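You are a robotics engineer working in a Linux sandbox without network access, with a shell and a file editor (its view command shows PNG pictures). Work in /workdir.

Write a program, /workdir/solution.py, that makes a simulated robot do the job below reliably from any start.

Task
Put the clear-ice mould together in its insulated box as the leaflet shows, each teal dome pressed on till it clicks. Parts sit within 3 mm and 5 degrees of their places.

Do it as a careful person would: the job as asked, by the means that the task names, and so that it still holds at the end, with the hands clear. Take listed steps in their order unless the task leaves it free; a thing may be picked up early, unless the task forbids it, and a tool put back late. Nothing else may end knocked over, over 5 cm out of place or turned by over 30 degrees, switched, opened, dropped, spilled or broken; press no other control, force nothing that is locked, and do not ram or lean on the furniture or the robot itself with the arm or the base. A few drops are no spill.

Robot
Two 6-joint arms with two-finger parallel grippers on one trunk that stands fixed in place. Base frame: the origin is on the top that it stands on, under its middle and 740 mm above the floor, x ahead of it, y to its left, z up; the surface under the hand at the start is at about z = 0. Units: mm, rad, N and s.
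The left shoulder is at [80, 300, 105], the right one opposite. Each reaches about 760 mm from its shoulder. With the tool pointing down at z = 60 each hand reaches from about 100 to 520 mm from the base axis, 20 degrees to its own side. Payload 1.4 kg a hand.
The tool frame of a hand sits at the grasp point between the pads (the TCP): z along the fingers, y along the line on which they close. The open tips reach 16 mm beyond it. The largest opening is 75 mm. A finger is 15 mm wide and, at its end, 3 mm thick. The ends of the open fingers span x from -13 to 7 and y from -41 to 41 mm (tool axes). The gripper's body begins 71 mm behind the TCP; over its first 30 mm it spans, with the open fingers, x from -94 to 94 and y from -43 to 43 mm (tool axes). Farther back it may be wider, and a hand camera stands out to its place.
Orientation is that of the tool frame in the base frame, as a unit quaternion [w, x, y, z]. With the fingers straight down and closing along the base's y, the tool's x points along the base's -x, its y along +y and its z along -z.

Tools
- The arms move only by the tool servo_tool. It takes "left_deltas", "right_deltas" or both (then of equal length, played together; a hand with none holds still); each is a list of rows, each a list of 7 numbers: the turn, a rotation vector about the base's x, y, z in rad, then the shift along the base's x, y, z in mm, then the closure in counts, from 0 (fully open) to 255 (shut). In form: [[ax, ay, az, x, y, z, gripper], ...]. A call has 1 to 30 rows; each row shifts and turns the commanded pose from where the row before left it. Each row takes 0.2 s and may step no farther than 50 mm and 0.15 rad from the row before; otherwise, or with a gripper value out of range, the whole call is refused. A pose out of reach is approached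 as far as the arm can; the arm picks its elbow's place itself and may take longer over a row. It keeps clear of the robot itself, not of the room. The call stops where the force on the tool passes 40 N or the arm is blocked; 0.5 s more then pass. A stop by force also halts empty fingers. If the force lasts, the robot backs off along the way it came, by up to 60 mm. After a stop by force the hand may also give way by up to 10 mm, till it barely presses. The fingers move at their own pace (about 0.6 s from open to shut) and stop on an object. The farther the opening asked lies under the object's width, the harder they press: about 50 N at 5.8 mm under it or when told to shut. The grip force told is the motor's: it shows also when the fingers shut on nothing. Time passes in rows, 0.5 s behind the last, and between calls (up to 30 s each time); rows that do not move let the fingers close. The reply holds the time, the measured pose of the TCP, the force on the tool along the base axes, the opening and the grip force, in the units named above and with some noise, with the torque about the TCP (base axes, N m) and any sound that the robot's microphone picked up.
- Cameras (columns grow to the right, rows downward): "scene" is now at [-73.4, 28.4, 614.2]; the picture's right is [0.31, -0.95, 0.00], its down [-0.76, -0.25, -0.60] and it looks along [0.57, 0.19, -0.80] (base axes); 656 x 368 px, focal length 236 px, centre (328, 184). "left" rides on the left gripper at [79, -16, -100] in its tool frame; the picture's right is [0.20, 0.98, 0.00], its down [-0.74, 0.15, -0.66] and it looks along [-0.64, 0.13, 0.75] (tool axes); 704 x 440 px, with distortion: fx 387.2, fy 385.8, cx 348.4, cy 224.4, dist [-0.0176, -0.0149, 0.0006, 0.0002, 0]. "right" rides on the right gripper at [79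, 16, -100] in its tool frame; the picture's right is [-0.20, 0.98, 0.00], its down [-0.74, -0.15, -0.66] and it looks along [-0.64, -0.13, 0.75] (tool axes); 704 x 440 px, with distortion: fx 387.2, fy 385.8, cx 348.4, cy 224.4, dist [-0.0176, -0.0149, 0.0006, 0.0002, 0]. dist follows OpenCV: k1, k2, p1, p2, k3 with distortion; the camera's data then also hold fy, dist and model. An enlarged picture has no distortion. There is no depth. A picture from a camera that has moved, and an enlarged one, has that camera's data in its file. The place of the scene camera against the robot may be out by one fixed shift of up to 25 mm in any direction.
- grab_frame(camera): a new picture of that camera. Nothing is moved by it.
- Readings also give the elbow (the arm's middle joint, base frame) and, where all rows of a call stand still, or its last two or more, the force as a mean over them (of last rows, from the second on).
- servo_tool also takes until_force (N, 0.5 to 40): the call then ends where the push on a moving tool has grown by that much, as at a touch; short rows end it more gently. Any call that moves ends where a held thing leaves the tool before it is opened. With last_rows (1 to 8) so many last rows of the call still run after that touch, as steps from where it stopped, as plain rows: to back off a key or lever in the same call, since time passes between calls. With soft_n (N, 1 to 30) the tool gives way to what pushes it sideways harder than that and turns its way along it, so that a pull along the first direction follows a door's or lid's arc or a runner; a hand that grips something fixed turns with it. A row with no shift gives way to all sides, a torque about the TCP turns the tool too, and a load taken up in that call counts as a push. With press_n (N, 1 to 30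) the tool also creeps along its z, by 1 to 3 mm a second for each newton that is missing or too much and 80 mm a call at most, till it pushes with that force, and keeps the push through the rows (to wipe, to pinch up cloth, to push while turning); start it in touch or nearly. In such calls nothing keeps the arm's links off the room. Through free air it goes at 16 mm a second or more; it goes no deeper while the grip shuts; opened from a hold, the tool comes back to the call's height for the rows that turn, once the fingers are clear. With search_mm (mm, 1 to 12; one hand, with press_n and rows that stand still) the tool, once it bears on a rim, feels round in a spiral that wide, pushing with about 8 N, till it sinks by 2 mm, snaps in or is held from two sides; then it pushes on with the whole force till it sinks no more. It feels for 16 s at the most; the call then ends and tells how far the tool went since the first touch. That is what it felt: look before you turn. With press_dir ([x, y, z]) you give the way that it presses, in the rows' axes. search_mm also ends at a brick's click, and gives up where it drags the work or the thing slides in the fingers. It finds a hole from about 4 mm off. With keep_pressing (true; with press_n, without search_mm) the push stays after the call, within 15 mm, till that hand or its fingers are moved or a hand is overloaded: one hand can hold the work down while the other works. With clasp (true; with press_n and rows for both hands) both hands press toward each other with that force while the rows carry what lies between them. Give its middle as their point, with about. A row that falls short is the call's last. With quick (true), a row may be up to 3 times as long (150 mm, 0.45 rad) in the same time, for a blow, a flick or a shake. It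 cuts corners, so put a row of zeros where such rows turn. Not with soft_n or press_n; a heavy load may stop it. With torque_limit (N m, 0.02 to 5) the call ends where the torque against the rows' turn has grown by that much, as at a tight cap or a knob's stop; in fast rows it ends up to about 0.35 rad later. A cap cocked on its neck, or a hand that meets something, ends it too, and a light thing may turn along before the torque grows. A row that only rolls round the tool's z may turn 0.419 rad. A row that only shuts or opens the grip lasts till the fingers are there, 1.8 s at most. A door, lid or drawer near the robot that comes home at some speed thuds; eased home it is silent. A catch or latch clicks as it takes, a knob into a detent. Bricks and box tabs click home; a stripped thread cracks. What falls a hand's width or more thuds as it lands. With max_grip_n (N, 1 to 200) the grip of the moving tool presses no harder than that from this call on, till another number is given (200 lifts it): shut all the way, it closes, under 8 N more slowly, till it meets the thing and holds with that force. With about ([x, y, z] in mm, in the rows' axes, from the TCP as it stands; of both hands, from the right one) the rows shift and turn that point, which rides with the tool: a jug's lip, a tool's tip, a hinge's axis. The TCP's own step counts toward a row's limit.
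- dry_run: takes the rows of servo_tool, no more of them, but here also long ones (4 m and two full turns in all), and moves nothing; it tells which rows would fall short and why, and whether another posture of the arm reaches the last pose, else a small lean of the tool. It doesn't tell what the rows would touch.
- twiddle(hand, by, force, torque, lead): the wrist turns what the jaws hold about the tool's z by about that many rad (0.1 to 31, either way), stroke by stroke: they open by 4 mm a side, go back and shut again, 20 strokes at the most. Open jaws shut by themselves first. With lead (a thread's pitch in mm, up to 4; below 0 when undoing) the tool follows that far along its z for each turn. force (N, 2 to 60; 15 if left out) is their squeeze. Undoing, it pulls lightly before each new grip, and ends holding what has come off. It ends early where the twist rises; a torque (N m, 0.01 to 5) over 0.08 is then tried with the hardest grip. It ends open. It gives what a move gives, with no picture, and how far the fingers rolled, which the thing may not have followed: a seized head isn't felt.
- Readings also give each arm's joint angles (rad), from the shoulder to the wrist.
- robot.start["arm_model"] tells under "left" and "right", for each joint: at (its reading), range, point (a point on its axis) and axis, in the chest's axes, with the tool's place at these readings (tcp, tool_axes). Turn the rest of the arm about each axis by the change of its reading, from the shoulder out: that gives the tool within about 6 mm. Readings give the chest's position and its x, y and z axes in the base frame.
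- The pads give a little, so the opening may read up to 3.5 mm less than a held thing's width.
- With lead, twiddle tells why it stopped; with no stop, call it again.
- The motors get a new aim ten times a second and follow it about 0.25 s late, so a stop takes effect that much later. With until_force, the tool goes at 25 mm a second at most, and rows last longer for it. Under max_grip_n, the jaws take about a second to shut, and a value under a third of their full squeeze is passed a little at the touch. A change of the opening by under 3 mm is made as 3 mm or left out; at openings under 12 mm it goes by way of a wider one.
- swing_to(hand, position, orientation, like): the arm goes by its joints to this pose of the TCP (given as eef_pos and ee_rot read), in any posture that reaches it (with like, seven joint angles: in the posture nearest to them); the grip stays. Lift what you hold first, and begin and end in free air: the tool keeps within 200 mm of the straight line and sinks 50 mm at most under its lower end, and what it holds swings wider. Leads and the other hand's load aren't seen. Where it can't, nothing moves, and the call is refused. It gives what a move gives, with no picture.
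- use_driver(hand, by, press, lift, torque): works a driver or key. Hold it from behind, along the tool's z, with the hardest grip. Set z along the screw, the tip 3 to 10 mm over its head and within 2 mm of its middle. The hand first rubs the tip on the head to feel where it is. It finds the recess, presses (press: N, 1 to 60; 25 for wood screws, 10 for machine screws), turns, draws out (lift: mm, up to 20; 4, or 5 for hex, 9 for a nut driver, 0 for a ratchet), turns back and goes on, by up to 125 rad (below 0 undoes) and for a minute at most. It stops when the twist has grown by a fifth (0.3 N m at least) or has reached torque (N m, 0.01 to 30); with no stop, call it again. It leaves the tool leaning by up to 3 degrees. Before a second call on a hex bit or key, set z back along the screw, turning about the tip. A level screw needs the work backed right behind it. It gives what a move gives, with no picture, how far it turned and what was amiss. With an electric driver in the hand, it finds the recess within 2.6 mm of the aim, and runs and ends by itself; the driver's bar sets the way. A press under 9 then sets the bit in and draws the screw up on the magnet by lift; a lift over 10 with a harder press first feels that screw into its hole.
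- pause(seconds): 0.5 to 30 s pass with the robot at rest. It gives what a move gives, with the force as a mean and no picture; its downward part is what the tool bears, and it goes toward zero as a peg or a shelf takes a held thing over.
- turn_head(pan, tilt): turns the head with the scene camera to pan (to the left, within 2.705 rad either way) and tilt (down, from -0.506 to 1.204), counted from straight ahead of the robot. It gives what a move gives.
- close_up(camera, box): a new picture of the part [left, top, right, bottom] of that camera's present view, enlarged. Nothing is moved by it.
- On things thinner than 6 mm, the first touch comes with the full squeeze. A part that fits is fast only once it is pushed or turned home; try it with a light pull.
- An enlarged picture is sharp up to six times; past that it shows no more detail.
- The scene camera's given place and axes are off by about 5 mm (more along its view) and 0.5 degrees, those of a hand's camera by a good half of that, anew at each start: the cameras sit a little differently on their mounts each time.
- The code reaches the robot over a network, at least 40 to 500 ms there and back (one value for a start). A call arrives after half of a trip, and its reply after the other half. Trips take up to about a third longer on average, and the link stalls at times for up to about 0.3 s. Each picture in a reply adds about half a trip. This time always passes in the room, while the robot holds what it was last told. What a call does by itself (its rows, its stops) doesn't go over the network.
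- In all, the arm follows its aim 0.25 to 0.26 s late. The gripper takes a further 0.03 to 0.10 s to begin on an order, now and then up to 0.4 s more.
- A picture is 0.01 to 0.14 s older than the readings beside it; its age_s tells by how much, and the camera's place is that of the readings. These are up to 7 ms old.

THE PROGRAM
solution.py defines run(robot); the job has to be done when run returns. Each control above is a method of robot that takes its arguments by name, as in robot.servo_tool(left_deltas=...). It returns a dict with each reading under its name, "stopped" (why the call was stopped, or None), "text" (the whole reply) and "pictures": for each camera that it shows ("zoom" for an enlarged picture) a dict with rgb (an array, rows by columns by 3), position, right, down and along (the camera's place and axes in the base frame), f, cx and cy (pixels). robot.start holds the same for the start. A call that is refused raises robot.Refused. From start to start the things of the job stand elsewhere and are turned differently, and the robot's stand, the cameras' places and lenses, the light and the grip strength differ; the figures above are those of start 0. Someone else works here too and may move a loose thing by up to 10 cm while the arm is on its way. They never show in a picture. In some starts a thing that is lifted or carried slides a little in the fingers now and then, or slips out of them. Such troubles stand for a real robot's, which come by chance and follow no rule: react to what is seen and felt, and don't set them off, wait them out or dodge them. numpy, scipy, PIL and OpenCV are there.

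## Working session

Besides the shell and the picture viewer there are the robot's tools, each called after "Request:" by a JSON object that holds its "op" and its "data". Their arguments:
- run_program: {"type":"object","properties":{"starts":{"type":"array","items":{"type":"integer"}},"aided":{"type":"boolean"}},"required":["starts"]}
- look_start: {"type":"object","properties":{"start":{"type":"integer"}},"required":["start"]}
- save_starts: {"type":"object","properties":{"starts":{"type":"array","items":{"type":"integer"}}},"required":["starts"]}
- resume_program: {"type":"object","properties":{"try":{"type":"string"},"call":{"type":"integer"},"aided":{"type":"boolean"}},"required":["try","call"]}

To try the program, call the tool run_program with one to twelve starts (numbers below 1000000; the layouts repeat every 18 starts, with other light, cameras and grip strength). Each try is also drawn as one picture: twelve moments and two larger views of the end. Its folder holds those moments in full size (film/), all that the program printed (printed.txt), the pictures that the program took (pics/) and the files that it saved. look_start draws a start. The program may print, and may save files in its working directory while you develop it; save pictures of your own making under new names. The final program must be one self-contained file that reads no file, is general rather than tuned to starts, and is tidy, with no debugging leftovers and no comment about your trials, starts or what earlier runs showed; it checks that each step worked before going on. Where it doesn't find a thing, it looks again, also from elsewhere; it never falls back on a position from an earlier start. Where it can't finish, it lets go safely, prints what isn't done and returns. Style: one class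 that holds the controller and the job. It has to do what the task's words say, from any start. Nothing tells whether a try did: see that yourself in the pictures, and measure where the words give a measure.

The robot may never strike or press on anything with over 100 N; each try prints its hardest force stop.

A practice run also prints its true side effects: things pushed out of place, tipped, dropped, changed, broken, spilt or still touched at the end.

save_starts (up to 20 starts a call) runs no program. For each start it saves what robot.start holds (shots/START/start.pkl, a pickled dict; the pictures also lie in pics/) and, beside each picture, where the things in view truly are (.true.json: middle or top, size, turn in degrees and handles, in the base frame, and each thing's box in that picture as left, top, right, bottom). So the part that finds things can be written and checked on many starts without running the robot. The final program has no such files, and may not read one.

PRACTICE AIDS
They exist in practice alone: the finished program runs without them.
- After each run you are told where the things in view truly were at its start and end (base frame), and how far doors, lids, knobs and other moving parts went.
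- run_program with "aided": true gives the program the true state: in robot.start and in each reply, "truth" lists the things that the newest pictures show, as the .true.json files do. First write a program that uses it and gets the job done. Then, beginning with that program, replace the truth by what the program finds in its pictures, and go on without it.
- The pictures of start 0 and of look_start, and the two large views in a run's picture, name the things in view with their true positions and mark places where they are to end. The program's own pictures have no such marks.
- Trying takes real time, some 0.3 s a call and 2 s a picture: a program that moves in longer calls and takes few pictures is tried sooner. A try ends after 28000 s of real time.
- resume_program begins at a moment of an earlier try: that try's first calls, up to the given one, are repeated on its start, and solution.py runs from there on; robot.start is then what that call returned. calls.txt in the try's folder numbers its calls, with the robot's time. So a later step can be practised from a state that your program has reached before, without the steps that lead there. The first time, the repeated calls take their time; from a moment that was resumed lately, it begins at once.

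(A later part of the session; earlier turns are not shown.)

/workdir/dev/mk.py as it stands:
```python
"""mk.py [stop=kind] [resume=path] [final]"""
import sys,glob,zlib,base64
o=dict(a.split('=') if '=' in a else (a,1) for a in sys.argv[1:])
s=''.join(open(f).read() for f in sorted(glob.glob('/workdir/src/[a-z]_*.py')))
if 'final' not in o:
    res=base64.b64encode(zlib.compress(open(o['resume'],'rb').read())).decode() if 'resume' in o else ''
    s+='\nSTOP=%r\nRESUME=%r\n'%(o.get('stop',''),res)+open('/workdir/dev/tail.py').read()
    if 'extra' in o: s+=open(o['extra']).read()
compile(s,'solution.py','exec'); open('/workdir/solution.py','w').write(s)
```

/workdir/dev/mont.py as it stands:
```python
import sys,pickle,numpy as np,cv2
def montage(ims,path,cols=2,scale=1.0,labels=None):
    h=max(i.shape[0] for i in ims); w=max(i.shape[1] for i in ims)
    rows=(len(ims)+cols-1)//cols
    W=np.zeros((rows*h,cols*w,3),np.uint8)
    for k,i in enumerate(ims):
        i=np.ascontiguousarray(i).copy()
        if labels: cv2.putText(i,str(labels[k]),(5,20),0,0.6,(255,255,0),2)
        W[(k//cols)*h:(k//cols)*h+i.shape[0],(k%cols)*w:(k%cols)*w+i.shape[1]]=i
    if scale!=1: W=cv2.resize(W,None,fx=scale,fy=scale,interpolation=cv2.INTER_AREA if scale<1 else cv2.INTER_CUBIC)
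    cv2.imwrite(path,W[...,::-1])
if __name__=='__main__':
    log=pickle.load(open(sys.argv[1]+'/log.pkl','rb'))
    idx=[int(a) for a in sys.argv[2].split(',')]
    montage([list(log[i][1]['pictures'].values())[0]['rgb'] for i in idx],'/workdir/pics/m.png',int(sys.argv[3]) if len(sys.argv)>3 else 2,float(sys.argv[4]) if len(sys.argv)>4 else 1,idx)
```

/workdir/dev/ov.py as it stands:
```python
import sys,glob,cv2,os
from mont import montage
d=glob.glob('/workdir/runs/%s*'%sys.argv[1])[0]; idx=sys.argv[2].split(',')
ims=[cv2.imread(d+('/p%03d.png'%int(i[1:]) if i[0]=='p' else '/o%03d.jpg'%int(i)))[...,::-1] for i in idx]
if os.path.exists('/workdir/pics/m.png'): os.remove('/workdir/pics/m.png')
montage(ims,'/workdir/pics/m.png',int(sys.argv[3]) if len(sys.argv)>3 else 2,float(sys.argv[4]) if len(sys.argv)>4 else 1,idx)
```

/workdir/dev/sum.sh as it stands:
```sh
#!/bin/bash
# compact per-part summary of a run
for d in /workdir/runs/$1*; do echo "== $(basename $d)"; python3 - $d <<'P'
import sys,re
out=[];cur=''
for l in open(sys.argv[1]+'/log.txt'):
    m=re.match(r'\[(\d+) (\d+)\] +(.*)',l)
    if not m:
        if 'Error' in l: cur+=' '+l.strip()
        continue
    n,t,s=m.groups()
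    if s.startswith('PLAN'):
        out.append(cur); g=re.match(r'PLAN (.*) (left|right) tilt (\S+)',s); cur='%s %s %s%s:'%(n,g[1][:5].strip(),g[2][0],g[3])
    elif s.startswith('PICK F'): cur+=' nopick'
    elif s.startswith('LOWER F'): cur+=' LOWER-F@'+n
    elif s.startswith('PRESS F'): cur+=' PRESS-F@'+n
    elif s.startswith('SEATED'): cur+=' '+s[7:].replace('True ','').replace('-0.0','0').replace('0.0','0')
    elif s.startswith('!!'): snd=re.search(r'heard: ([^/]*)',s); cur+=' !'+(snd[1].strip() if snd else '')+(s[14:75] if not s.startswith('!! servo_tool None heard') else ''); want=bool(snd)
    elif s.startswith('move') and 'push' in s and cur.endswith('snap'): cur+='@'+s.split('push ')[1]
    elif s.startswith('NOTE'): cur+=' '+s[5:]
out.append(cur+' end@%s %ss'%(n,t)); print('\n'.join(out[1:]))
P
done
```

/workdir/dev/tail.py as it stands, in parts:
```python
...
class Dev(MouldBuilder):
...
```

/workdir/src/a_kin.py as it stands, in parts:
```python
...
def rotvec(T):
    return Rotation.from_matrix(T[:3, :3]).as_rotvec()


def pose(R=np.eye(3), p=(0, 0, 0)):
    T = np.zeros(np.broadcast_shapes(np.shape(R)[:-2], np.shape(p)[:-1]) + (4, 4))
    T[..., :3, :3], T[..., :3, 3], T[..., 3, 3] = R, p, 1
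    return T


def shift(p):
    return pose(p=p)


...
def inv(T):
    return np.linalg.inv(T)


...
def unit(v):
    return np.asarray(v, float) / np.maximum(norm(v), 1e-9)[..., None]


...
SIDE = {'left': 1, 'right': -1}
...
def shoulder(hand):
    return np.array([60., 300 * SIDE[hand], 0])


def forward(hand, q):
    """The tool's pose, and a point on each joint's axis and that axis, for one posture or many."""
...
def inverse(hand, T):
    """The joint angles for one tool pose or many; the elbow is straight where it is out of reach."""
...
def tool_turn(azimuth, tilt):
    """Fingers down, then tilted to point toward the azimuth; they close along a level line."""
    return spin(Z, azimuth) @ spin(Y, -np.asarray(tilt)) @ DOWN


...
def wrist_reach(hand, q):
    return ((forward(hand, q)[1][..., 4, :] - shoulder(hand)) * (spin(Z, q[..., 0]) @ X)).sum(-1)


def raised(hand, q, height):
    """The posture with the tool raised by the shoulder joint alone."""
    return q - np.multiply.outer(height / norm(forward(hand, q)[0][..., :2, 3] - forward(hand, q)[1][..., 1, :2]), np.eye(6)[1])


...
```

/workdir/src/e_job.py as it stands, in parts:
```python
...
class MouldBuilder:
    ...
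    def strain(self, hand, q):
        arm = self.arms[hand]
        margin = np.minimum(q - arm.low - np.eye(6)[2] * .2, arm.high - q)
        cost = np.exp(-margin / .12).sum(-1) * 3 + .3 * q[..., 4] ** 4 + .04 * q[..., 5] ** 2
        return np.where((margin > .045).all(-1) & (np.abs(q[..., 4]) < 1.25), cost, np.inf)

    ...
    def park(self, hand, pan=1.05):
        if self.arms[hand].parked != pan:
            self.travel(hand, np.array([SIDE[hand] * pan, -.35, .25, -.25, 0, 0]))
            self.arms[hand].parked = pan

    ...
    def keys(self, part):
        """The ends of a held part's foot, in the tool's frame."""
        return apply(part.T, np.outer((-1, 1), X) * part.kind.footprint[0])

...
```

```bash
cd /workdir; dev/sum.sh 011
```

```text
== 011_start0
36 long l30: nopick
44 long l30: (0.7 -0.2 0.7|-0.3 -0.1 0.1)
72 long l18: (0 0 0.2|-0.1 0 0)
111 short l30: nopick
118 short l30: LOWER-F@159 (-1.1 0.8 -0.5|-0.1 0.2 0.1)
181 short l30: (-0.9 0.6 -0.3|-0.4 -0.1 0.3)
215 deck l18: (1.0 0.4 -0.1|-0.2 0.1 0)
241 cup r39: nopick
249 cup l24: (-0.3 0.4 -0.4|-0.2 0.3 0)
271 cup r39: (0.3 -2.0 -0.1|0.3 0.2 0)
296 cup l12: (-0.1 0.6 -0.4|-0.6 -0.6 -0.1)
321 dome r30: !snap@20 (-0.3 0 0.4|0.3 0 0.2)
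358 dome r27: !snap@20 (0.5 -0.8 1.0|0.1 0.1 0.3)
403 dome r39: PRESS-F@434 !snapstopped in row 2 (right hand): the arm was blocked; the comma (0.5 0.2 0.6|0.1 -0.2 0.3)
453 vent r45: (-0.1 0 -0.2|0.2 -0.5 0)
487 vent r36: nopick
562 vent r27: (-0.6 0.8 -0.1|-0.2 0.2 0.2) end@668 868s
== 011_start12
105 long l-30: end@105 152s
== 011_start3
31 long l30: nopick
37 long l30: (-0.9 0.1 0.8|-0.3 0 -0.1)
67 long l15: (-0.9 0 0.3|-0.1 0.1 -0.1)
107 short l27: (-0.2 -0.1 0.3|-0.5 -0.1 0.1)
134 short l24: (-0.1 1.7 0.4|0.3 0.5 0.2)
163 deck l12: (1.0 0.5 0|-0.2 0.1 0.1)
199 cup r45: (0.1 -1.6 0|0 -0.1 0.1)
226 cup r42: (0.7 0.1 -0.3|0.2 0 -0.1)
248 cup l-30: end@249 402s
== 011_start9
38 long l15: (0.1 -0.4 0.7|-0.3 0.1 0.1)
73 long l12: (0.5 -0.2 0.2|-0.1 0 0.2)
103 short l24: (-0.1 1.3 0.2|0.2 0.4 0.1)
129 short l21: (-0.1 1.0 0.5|0 -0.5 -0.1)
174 deck l6: (0.9 0.5 0|-0.2 0 -0.1)
202 cup l24: (-0.1 -0.2 0|0 0.5 -0.2)
225 cup l15: (-0.2 0.4 -0.3|0.1 0.6 -0.2)
244 cup l9: (0 0.5 -0.2|0.6 0.4 -0.4)
264 dome r24: !snap@16 (1.1 1.5 -0.3|0 -0.1 0.1)
291 dome r36: !snap@12 (0.6 0.6 -0.2|0.4 -0.2 -0.2)
335 dome l-30: nopick
341 dome l9: !snap@13 (-1.2 0.1 0.1|-0.1 0 0)
367 vent l42: !None left hand out of reach, approached as far as the arm can !None left hand out of reach, approached as far as the arm can !None left hand out of reach, approached as far as the arm can !None left hand out of reach, approached as far as the arm can !None left hand out of reach, approached as far as the arm can nopick
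384 vent l42: !None left hand out of reach, approached as far as the arm can !None left hand out of reach, approached as far as the arm can !None left hand out of reach, approached as far as the arm can !None left hand out of reach, approached as far as the arm can !None left hand out of reach, approached as far as the arm can nopick
403 vent l42: !None left hand out of reach, approached as far as the arm can !None left hand out of reach, approached as far as the arm can !None left hand out of reach, approached as far as the arm can !None left hand out of reach, approached as far as the arm can !None left hand out of reach, approached as far as the arm can nopick
421 vent l42: !None left hand out of reach, approached as far as the arm can !None left hand out of reach, approached as far as the arm can !None left hand out of reach, approached as far as the arm can !None left hand out of reach, approached as far as the arm can !None left hand out of reach, approached as far as the arm can nopick
439 vent l42: !None left hand out of reach, approached as far as the arm can !None left hand out of reach, approached as far as the arm can !None left hand out of reach, approached as far as the arm can !None left hand out of reach, approached as far as the arm can !None left hand out of reach, approached as far as the arm can nopick
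457 vent l42: !None left hand out of reach, approached as far as the arm can !None left hand out of reach, approached as far as the arm can !None left hand out of reach, approached as far as the arm can !None left hand out of reach, approached as far as the arm can !None left hand out of reach, approached as far as the arm can
474 vent l42: !None left hand out of reach, approached as far as the arm can !None left hand out of reach, approached as far as the arm can !None left hand out of reach, approached as far as the arm can !None left hand out of reach, approached as far as the arm can !None left hand out of reach, approached as far as the arm can nopick
492 vent l42: !None left hand out of reach, approached as far as the arm can !None left hand out of reach, approached as far as the arm can !None left hand out of reach, approached as far as the arm can !None left hand out of reach, approached as far as the arm can !None left hand out of reach, approached as far as the arm can nopick
510 vent l42: !None left hand out of reach, approached as far as the arm can !None left hand out of reach, approached as far as the arm can !None left hand out of reach, approached as far as the arm can !None left hand out of reach, approached as far as the arm can !None left hand out of reach, approached as far as the arm can nopick
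529 vent l42: !None left hand out of reach, approached as far as the arm can !None left hand out of reach, approached as far as the arm can !None left hand out of reach, approached as far as the arm can !None left hand out of reach, approached as far as the arm can !None left hand out of reach, approached as far as the arm can nopick
547 vent l42: !None left hand out of reach, approached as far as the arm can !None left hand out of reach, approached as far as the arm can !None left hand out of reach, approached as far as the arm can !None left hand out of reach, approached as far as the arm can !None left hand out of reach, approached as far as the arm can nopick
565 vent l42: !None left hand out of reach, approached as far as the arm can !None left hand out of reach, approached as far as the arm can !None left hand out of reach, approached as far as the arm can !None left hand out of reach, approached as far as the arm can !None left hand out of reach, approached as far as the arm can nopick end@581 857s
```

```bash
cd /workdir; cat > dev/seg.sh <<'E'
#!/bin/bash
awk -F'[][ ]' -v a=$2 -v b=$3 '$2>=a && $2<=b' /workdir/runs/$1*/log.txt | sed 's/-0\.0/0/g; s/ \+/ /g; s/\[ /[/g' | cut -c1-${4:-150}
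E
chmod +x dev/seg.sh; dev/seg.sh 011_start0 36 43; dev/seg.sh 011_start0 112 116; dev/seg.sh 011_start0 487 505; dev/seg.sh 011_start9 368 372 330 | grep -v move; dev/seg.sh 011_start12 0 105 110 | grep -v move | grep -E 'box|baffle' | head -24
```

```text
[36 37] o021 scene vent OK share 0.96 hits 74 u2 0.1 d [-0. -0. 0.] [-0.5 -1.4 -0.1] (188.5 -236.3 0|0 0 0.0)
[36 37] SURVEY None
[36 37] PLAN long baffle left tilt 30 grip 1 cost 1.3 (427.2 227.4 5.9|0 0.0 172.0) -> (494.2 47.0 16.5|0.0 0.1 89.9)
[37 47] move l 14 z 127.7 e [-0.6 -1.2 0.5] eq [-3 3 -7 9 -2 2] F [1 0 1] gap 25.5 
[38 47] o022 left long baffle OK share 0.53 hits 79 u2 12.1 d [-0.1 0.2 0.2] [0. -12.9 1.8] (428.3 235.8 5.9|0.0 0.0 172.2)
[39 50] move l 6 z 86.5 e [-0.4 -0.3 1.1] eq [0 -1 -5 7 -3 -5] F [0 0 1] gap 25.5 
[40 50] o023 left long baffle FAIL share 0.49 hits 84 u2 0.9 d [0. -0.1 0.2] [1.7 -1.7 -0.8] 
[40 50] PICK False
[41 54] move l 16 z 196.2 e [-0. -0.2 0.5] eq [-1 -4 1 -1 -2 -10] F [0 -1 -1] gap 25.5 
[43 54] o024 scene long baffle FAIL share 0.59 hits 142 u2 3.8 d [0. 0. -0.1] [4.2 -1.6 -0.1] 
[112 153] move l 18 z 130.2 e [-0.7 0.5 1.2] eq [0 -4 -1 4 3 -2] F [0 0 1] gap 26.3 
[113 153] o044 left short baffle OK share 0.86 hits 66 u2 2.1 d [-0.1 -0.2 0.1] [3.9 -0.3 -1.2] (372.3 270.0 5.9|0 0 172.3)
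[114 156] move l 6 z 86.7 e [-0.2 -0.5 1.1] eq [-1 -3 -2 3 -2 -2] F [0 0 1] gap 26.3 
[115 156] o045 left short baffle FAIL share 0.51 hits 58 u2 1.1 d [-0. 0.1 -0.3] [-3.3 0.5 0.5] 
[115 156] PICK False
[116 160] move l 14 z 198.1 e [0.2 -0.7 1.5] eq [-3 -3 -3 3 2 2] F [0 0 0] gap 26.3 
[487 686] o133 scene box OK share 0.96 hits 124 u2 0.2 d [0. 0. 0.] [-0. 0.1 0.1] (462.0 47.3 0.8|0.1 0.1 89.9)
[487 686] o133 scene deck OK share 0.91 hits 200 u2 2.5 d [0. -0. -0.] [0. -0.1 0.1] (461.6 48.3 73.0|-0.2 0.2 89.7)
[487 686] o133 scene cup OK share 0.86 hits 37 u2 0.9 d [-0. -0. 0.] [-0. 0. 0.1] (462.2 126.2 59.7|-0.5 -0.5 -126.2)
[487 686] o133 scene dome OK share 0.78 hits 61 u2 0.4 d [-0. 0. -0.] [-0.1 0. -0. ] (462.7 126.8 88.3|0 -0.3 54.2)
[487 686] o133 scene vent OK share 0.91 hits 58 u2 1.0 d [0.1 0.1 0. ] [-1.1 0. 0.5] (462.6 126.7 113.1|0.1 -0.4 53.8)
[487 686] SEATED True (-0.1 0.0 -0.2|0.2 -0.5 0)
[487 686] PLAN vent right tilt 36 grip 0 cost 1.4 (147.1 -162.4 0|0 0 0.0) -> (462.3 48.6 113.6|0.1 0.1 89.9)
[488 693] move r 23 z 94.8 e [-0.6 -0.3 -0. ] eq [-3 -3 0 0 7 4] F [1 0 0] gap 40.0 
[489 693] o134 right vent OK share 0.93 hits 84 u2 3.7 d [-0. -0.2 0. ] [1.1 0.8 2.5] (148.3 -162.3 0.2|0 0 0.0)
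[490 695] move r 5 z 56.0 e [0.2 0.1 0.3] eq [-2 -1 -1 0 1 1] F [-1 1 1] gap 40.0 
[491 695] o135 right vent FAIL share 0.00 hits 0 u2 0.0 d [0. 0. 0.] [0. 0. 0.] 
[491 695] PICK False
[492 701] move r 27 z 194.5 e [1.5 0.1 0.4] eq [3 3 -3 1 4 -5] F [1 0 1] gap 40.0 
[494 701] o136 scene vent FAIL share 0.25 hits 18 u2 0.2 d [-0. 0. 0.] [3.2 -1. 0. ] 
[495 701] o137 scene vent FAIL None 
[496 701] o138 scene vent FAIL share 0.23 hits 19 u2 0.9 d [-0. -0. 0.] [6.9 -0.3 -0. ] 
[497 701] o139 scene vent FAIL share 0.21 hits 17 u2 0.2 d [0. 0. 0.] [0.6 3. -0. ] 
[498 701] o140 scene vent FAIL share 0.24 hits 20 u2 0.5 d [0. -0. -0.] [-4.7 1.2 -0.1] 
[499 706] move l 10 z 199.3 e [0.6 -0.4 3.4] eq [-1 -1 -12 6 3 21] F [0 0 -1] gap 67.3 
[500 709] move r 10 z 193.4 e [-2.7 0.9 -1.7] eq [0 -4 8 5 -3 -12] F [0 0 -1] gap 40.0 
[502 709] o141 scene vent FAIL share 0.33 hits 24 u2 0.1 d [0. -0. 0.] [2.4 -0.6 -0. ] 
[503 709] o142 scene vent FAIL None 
[504 709] o143 scene vent FAIL None 
[505 709] o144 scene vent FAIL None 
[369 501] o110 left vent OK share 0.99 hits 88 u2 0.1 d [-0. -0. -0.] [-0.2 -0.6 0.3] (127.4 -224.1 0.0|0 0 0.0)
[371 503] o111 left vent OK share 0.91 hits 83 u2 0.4 d [-0. 0. -0.] [-1.1 -0.3 0.6] (126.4 -224.2 0.1|0.0 0 0.0)
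[372 504] !! servo_tool None left hand out of reach, approached as far as the arm can: row 1 (row 1: the arm would meet the robot's body; short by 3.0 mm and 0.0 rad)
[6 9] o003 scene box OK share 0.86 hits 238 u2 0.3 d [0.2 0. -0.2] [3. -2. -6.3] (470.6 388.0 0|0.0 0.0 89.8)
[8 14] o004 left box OK share 0.77 hits 247 u2 4.2 d [-1.4 1.9 2.9] [12. 3.9 4.9] (465.9 393.3 0|0.0 0.0 90.0)
[10 18] o005 left box OK share 0.78 hits 213 u2 1.9 d [0.1 1. -0.1] [-5.2 0.1 -2.8] (463.7 393.9 0|0.0 0.0 90.
[13 22] o006 scene short baffle FAIL share 0.23 hits 21 u2 0.4 d [0. 0. -3.8] [-0.1 6.5 -0. ] 
[14 22] o007 scene short baffle FAIL share 0.20 hits 24 u2 0.2 d [-0. 0. 3.4] [2.5 1.7 -0. ] 
[18 29] o008 scene short baffle FAIL None 
[19 29] o009 scene short baffle FAIL None 
[20 29] o010 scene short baffle FAIL None 
[21 29] o011 scene short baffle FAIL None 
[25 40] o012 scene short baffle FAIL share 0.26 hits 37 u2 6.4 d [-0. -0. -0.] [-17.9 -37.4 0.2] 
[26 40] o013 scene short baffle FAIL share 0.31 hits 44 u2 6.1 d [0. 0. -0.2] [-39.2 4. -0.5] 
[32 54] o014 left short baffle FAIL share 0.32 hits 12 u2 6.6 d [-0. -0.2 10.8] [3.4 34.4 -1.5] 
[33 54] o015 left short baffle FAIL share 0.39 hits 19 u2 2.6 d [-0.2 0.6 8.6] [-12.8 10.7 6.2] 
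[34 54] o016 left short baffle OK share 0.64 hits 71 u2 10.9 d [-0. 0.1 -19.1] [36.6 6.6 -0.3] (330.3 612.2 6.
[35 54] o017 left short baffle FAIL share 0.39 hits 38 u2 10.8 d [-0.1 -0.2 -2.4] [-34.7 -32. 1.9] 
[36 54] o018 left short baffle FAIL share 0.38 hits 13 u2 0.2 d [-0. 0. -3.8] [2.6 0.8 -0. ] 
[37 54] o019 left short baffle FAIL share 0.30 hits 27 u2 3.9 d [0. 0. 11.1] [-0. 22.5 -0. ] 
[38 54] o020 left short baffle FAIL share 0.21 hits 3 u2 0.0 d [-0. -0. -0.1] [0. -0.4 -0. ] 
[45 70] o021 left short baffle OK share 0.99 hits 124 u2 13.4 d [-0. -0.1 -31.3] [-1.4 5.2 -1. ] (447.3 612.3 
[49 78] o022 scene long baffle FAIL share 0.38 hits 43 u2 7.9 d [0. -0.1 0.6] [13.2 -11.9 -0. ] 
[50 78] o023 scene long baffle OK share 0.96 hits 48 u2 6.1 d [0. -0.1 0.4] [10.9 -11.8 0.1] (385.9 662.6 6.0|
[51 78] o024 scene long baffle FAIL share 0.14 hits 27 u2 5.5 d [-0. -0. -0.7] [-1.9 6. 0. ] 
[52 78] o025 scene long baffle FAIL share 0.13 hits 4 u2 2.9 d [-0. 0. 0.8] [2.7 -3.4 0. ] 
[56 85] o026 scene long baffle FAIL None 
```

```bash
cd /workdir/dev; dev() { :; }; ./seg.sh 011_start0 0 35 | grep -E 'baffle'; python3 ov.py 011_start0 22,24,45,134,135,136 3 0.8
```

```text
[18 37] o008 scene short baffle OK share 0.91 hits 119 u2 0.4 d [0. -0. -1.7] [-7.3 -4.8 -0. ] (372.7 269.5 6.0|0.0 0 172.3)
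[19 37] o009 scene short baffle OK share 0.91 hits 115 u2 0.2 d [0. -0. -1.8] [-6.1 2. -0. ] (503.1 251.9 6.0|0.0 0 172.2)
[21 37] o010 scene long baffle OK share 0.65 hits 154 u2 3.2 d [0. -0. -0.1] [9.4 -1.6 -0. ] (431.2 225.6 6.0|0 0 172.1)
[22 37] o011 scene long baffle OK share 0.97 hits 232 u2 9.5 d [-0. -0. -0.3] [-8.4 1.9 0.2] (446.2 295.4 6.0|0 0 172.4)
```

View /workdir/pics/m.png

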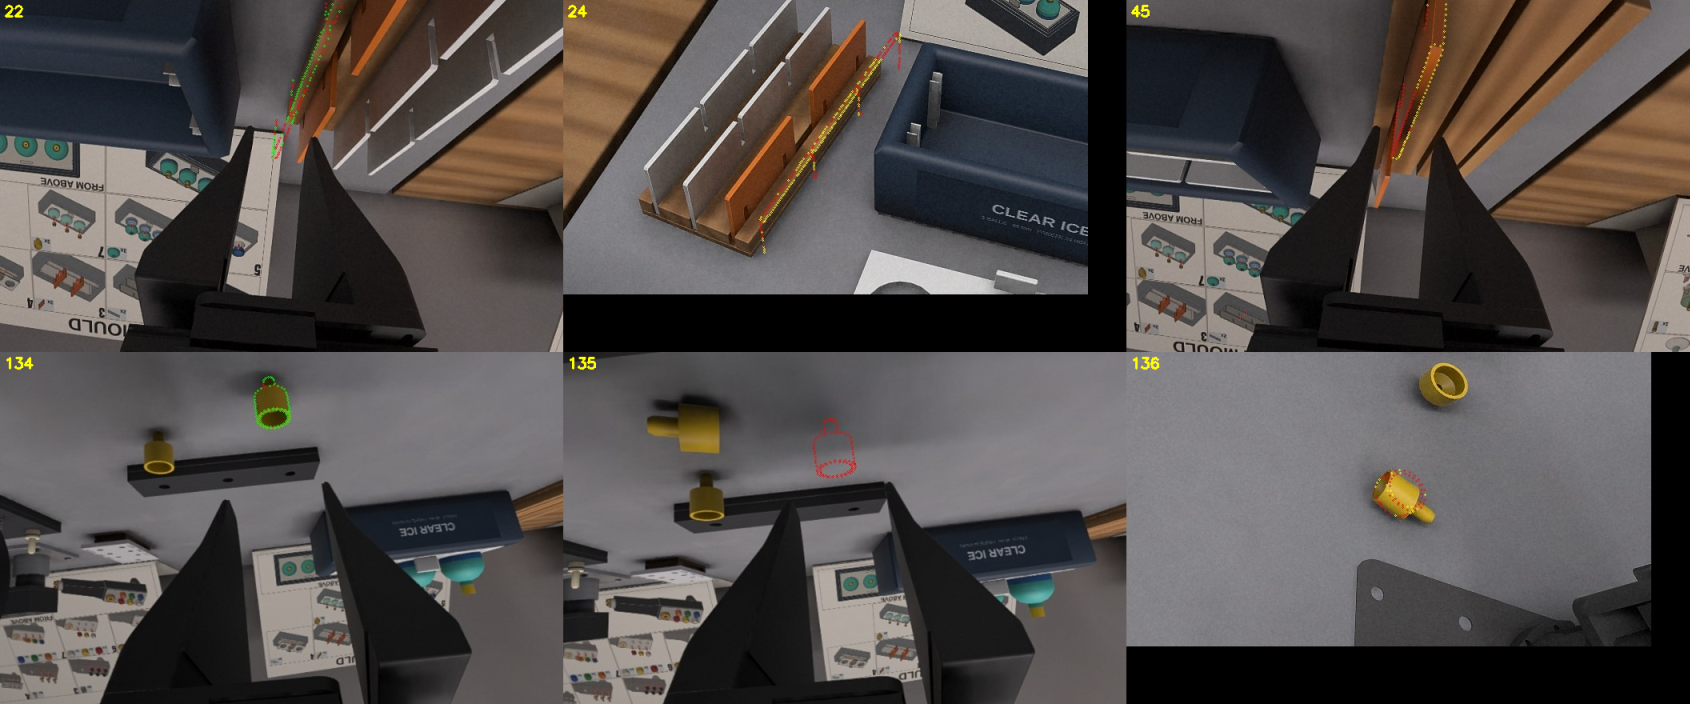

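```bash
cd /workdir/dev; ./seg.sh 011_start3 0 36 | grep -E 'baffle'; ls ../runs/011_start12/pics | head -30 | tr '\n' ' '; python3 - <<'E'
import cv2,glob
from mont import montage
d='/workdir/runs/011_start12/'
f=sorted(glob.glob(d+'pics/*scene.png')); print(f)
ims=[cv2.imread(x)[...,::-1] for x in (f[2],f[3],d+'o006.jpg',d+'o016.jpg',d+'o021.jpg',d+'o023.jpg')]
montage(ims,'/workdir/pics/m.png',3,.9,list('abcdef'))
E
```

```text
[13 26] o006 scene short baffle OK share 0.89 hits 114 u2 1.2 d [0. 0. -7.4] [-10. -0.6 -0.1] (346.4 347.1 6.0|0.0 0.0 -169.4)
[14 26] o007 scene short baffle OK share 0.89 hits 116 u2 6.4 d [0. 0. -13.4] [-29.6 6.4 -0.1] (471.6 370.6 6.0|0.0 0.0 -169.3)
[16 26] o008 scene long baffle OK share 0.64 hits 150 u2 2.6 d [0. -0. -0.1] [6.9 -6.8 -0. ] (412.2 324.3 6.0|0.0 0 -169.5)
[17 26] o009 scene long baffle OK share 0.97 hits 226 u2 11.5 d [-0. -0. -0.2] [-6.2 7.1 0.1] (403.3 391.7 6.0|0 0 -169.3)
[31 26] PLAN long baffle left tilt 30 grip 0 cost 1.6 (408.5 327.4 5.9|0.0 0.0 -169.6) -> (490.9 143.3 16.4|0.1 0.1 90.3)
[33 41] o020 left long baffle FAIL share 0.43 hits 55 u2 5.6 d [-0.1 0.1 0.1] [1.2 -9.9 0.5] 
[36 45] o021 scene long baffle FAIL share 0.57 hits 131 u2 9.4 d [0. -0. -0.1] [-1.8 -6.8 0.1] 
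000_left.json 000_left.png 000_right.json 000_right.png 000_scene.json 000_scene.png 006_scene.json 006_scene.png 007_zoom.json 007_zoom.png 009_left.json 009_left.png 012_left.json 012_left.png 014_scene.json 014_scene.png 015_zoom.json 015_zoom.png 016_zoom.json 016_zoom.png 020_scene.json 020_scene.png 021_zoom.json 021_zoom.png 022_zoom.json 022_zoom.png 023_zoom.json 023_zoom.png 024_zoom.json 024_zoom.png ['/workdir/runs/011_start12/pics/000_scene.png', '/workdir/runs/011_start12/pics/006_scene.png', '/workdir/runs/011_start12/pics/014_scene.png', '/workdir/runs/011_start12/pics/020_scene.png', '/workdir/runs/011_start12/pics/028_scene.png', '/workdir/runs/011_start12/pics/057_scene.png', '/workdir/runs/011_start12/pics/065_scene.png', '/workdir/runs/011_start12/pics/073_scene.png', '/workdir/runs/011_start12/pics/093_scene.png', '/workdir/runs/011_start12/pics/095_scene.png', '/workdir/runs/011_start12/pics/101_scene.png', '/workdir/runs/011_start12/pics/105_scene.png', '/workdir/runs/011_start12/pics/115_scene.png', '/workdir/runs/011_start12/pics/119_scene.png']
```

View /workdir/pics/m.png

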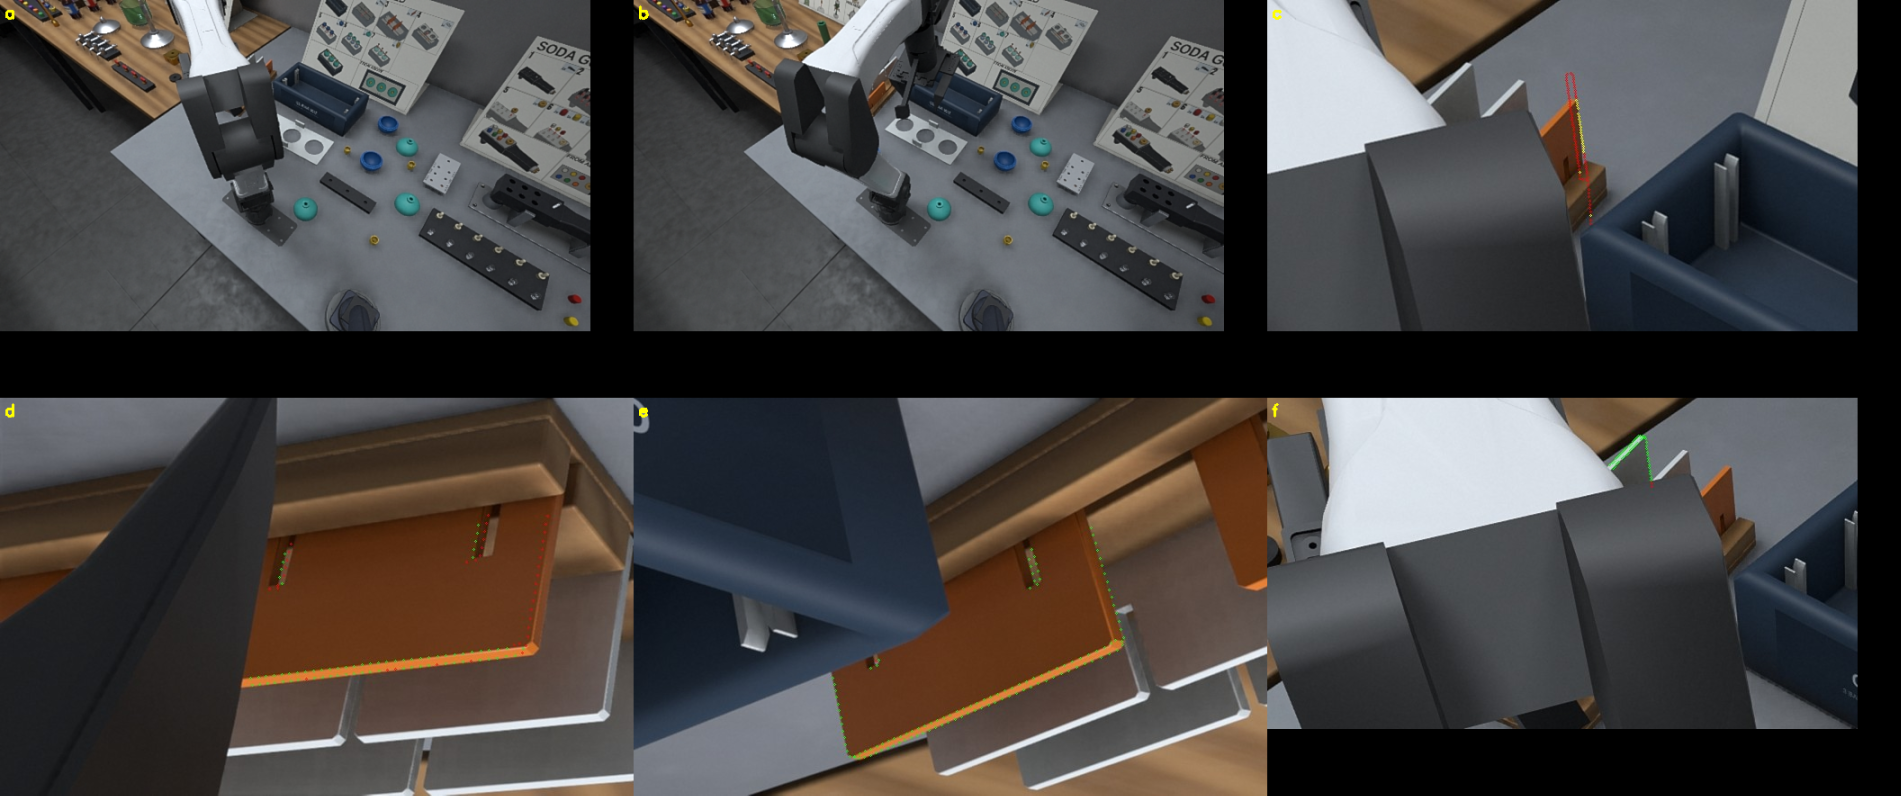

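```bash
cd /workdir; cat > dev/x_dry.py <<'E'

def run(robot):
    j = Dev(robot); L = []; rng = np.random.default_rng(robot.start['left_joint angles'][0].__hash__() % 1000)
    for h in SIDE: j.park(h)
    t0 = time.time()
    while len(L) < 330:
        h = 'left' if len(L) % 2 else 'right'; a = j.arms[h]
        mode = rng.integers(3)
        c, r = [(shoulder(h)[:2], rng.uniform(70, 210)), ((0, 0), rng.uniform(60, 190)), (-shoulder(h)[:2] * (-1, 1), rng.uniform(70, 200))][mode]
        az = rng.uniform(-1.7, 1.7)
        T = pose(tool_turn(rng.uniform(0, 6.28), rng.uniform(-.5, .8)), (c[0] + r * np.cos(az), c[1] + r * np.sin(az), rng.uniform(25, 100)))
        q = inverse(h, T)
        if not np.isfinite(j.strain(h, q)) or wrist_reach(h, q) < 40: continue
        hi = raised(h, q, 0) + [0, -.15, -.25, 0, 0, 0]
        if mode == 0: hi = inverse(h, shift(np.r_[unit(T[:2, 3] - c) * 120, 40]) @ T)
        if mode == 1: hi = inverse(h, shift([150, 0, 40]) @ T)
        if mode == 2: hi = inverse(h, shift([60, 130 * SIDE[h], 40]) @ T)
        if not np.isfinite(j.strain(h, hi)): continue
        mid = np.array([SIDE[h] * -.3, .3, -.1, -.4, 0, 0])
        rows, last = [], a.command
        for p in (mid, (mid + hi) / 2, hi, (hi + q) / 2, q):
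            P = forward(h, p)[0]; rows.append([*map(float, np.r_[rotvec(P @ inv(last)), P[:3, 3] - last[:3, 3]]), 0]); last = P
        try: rep = robot.dry_run(**{h + '_deltas': rows})
        except robot.Refused as e: rep = {'text': 'REFUSED ' + str(e)}
        L.append((h, q, mode, {k: v for k, v in rep.items() if k != 'pictures'}))
    pickle.dump(L, open('dry.pkl', 'wb')); print(time.time() - t0)
E
python3 dev/mk.py extra=dev/x_dry.py
```

```text
(no output)
```

Request:
{"op": "run_program", "data": {"starts": [12]}}

```text
start 12: the program ran to its end; ended at 47 s after 334 calls; force stops 0; side effects: none; picture: runs/012_start12/film.png
truly, at the start (base frame, mm): long baffle middle [366.0, 675.0, 34.0], turned -170.0 degrees; short baffle middle [314.0, 593.0, 34.0], turned -170.0 degrees; long baffle middle [372.0, 640.0, 34.0], turned -170.0 degrees; short baffle middle [444.0, 616.0, 34.0], turned -170.0 degrees; mould deck middle [303.0, 387.0, 13.0], turned 94.0 degrees; lower ball mould middle [354.0, 152.0, 16.0], turned -60.0 degrees; overflow vent middle [165.0, 40.0, 13.0], turned -164.0 degrees; lower ball mould middle [144.0, 458.0, 16.0], turned 133.0 degrees; overflow vent middle [349.0, 224.0, 13.0], turned 57.0 degrees; lower ball mould middle [505.0, 178.0, 16.0], turned 84.0 degrees; overflow vent middle [411.0, 60.0, 13.0], turned 30.0 degrees; upper ball mould middle [304.0, 18.0, 18.0], turned -67.0 degrees; upper ball mould middle [137.0, 212.0, 18.0], turned -153.0 degrees; upper ball mould middle [472.0, 96.0, 18.0], turned -174.0 degrees; soda gun middle [440.0, -255.0, 55.0], turned -90.0 degrees; valve spool middle [314.0, -275.0, 22.0], turned 90.0 degrees
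truly, at the end (base frame, mm): long baffle middle [366.0, 675.0, 34.0], turned -170.0 degrees; long baffle middle [372.0, 640.0, 34.0], turned -170.0 degrees; short baffle middle [444.0, 616.0, 34.0], turned -170.0 degrees; mould deck middle [303.0, 387.0, 13.0], turned 94.0 degrees; lower ball mould middle [354.0, 152.0, 16.0], turned -60.0 degrees; overflow vent middle [165.0, 40.0, 13.0], turned -164.0 degrees; overflow vent middle [349.0, 224.0, 13.0], turned 57.0 degrees; lower ball mould middle [505.0, 178.0, 16.0], turned 84.0 degrees; overflow vent middle [411.0, 60.0, 13.0], turned 30.0 degrees; upper ball mould middle [304.0, 18.0, 18.0], turned -67.0 degrees; upper ball mould middle [137.0, 212.0, 18.0], turned -153.0 degrees; upper ball mould middle [472.0, 96.0, 18.0], turned -174.0 degrees; valve spring middle [266.0, -275.0, 16.0], turned 90.0 degrees; valve spool middle [314.0, -275.0, 22.0], turned 90.0 degrees; baffle holder middle [372.0, 640.0, 10.0], turned -80.0 degrees; valve spring middle [266.0, -231.0, 16.0], turned 90.0 degrees
118.4553108215332
```

```bash
cd /workdir/dev; cat > d1.py <<'E'
from lib import *
import re,collections
L=pickle.load(open(glob.glob('../runs/012*/dry.pkl')[0],'rb'))
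print(L[0][3].keys())
c=collections.Counter(re.sub(r'[\d.]+','#',l[3]['text'])[:330] for l in L)
for k,v in c.most_common(7): print(v,k)
E
python3 d1.py
```

```text
dict_keys(['stopped', 'text', 'every row is in reach'])
183 every row is in reach
24 left hand would fall short: row # (row #: the arm would meet the robot's body; short by # mm and # rad; no clear posture reaches the last pose from here)
23 right hand would fall short: row # (row #: the arm would meet the robot's body; short by # mm and # rad; no clear posture reaches the last pose from here)
8 left hand would fall short: row # (row #: the arm would meet the robot's body; short by # mm and # rad; no clear posture reaches the last pose from here; it does with the tool turned by [-#, #, -#] rad about the base axes)
7 right hand would fall short: row # (row #: the arm would meet the robot's body; short by # mm and # rad; no clear posture reaches the last pose from here; it does with the tool turned by [-#, #, #] rad about the base axes)
7 left hand would fall short: row # (row #: the arm would meet the robot's body; short by # mm and # rad; no clear posture reaches the last pose from here; it does with the tool turned by [#, #, -#] rad about the base axes)
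7 left hand would fall short: row #, # (row #: the arm would meet the robot's body; short by # mm and # rad; no clear posture reaches the last pose from here)
```

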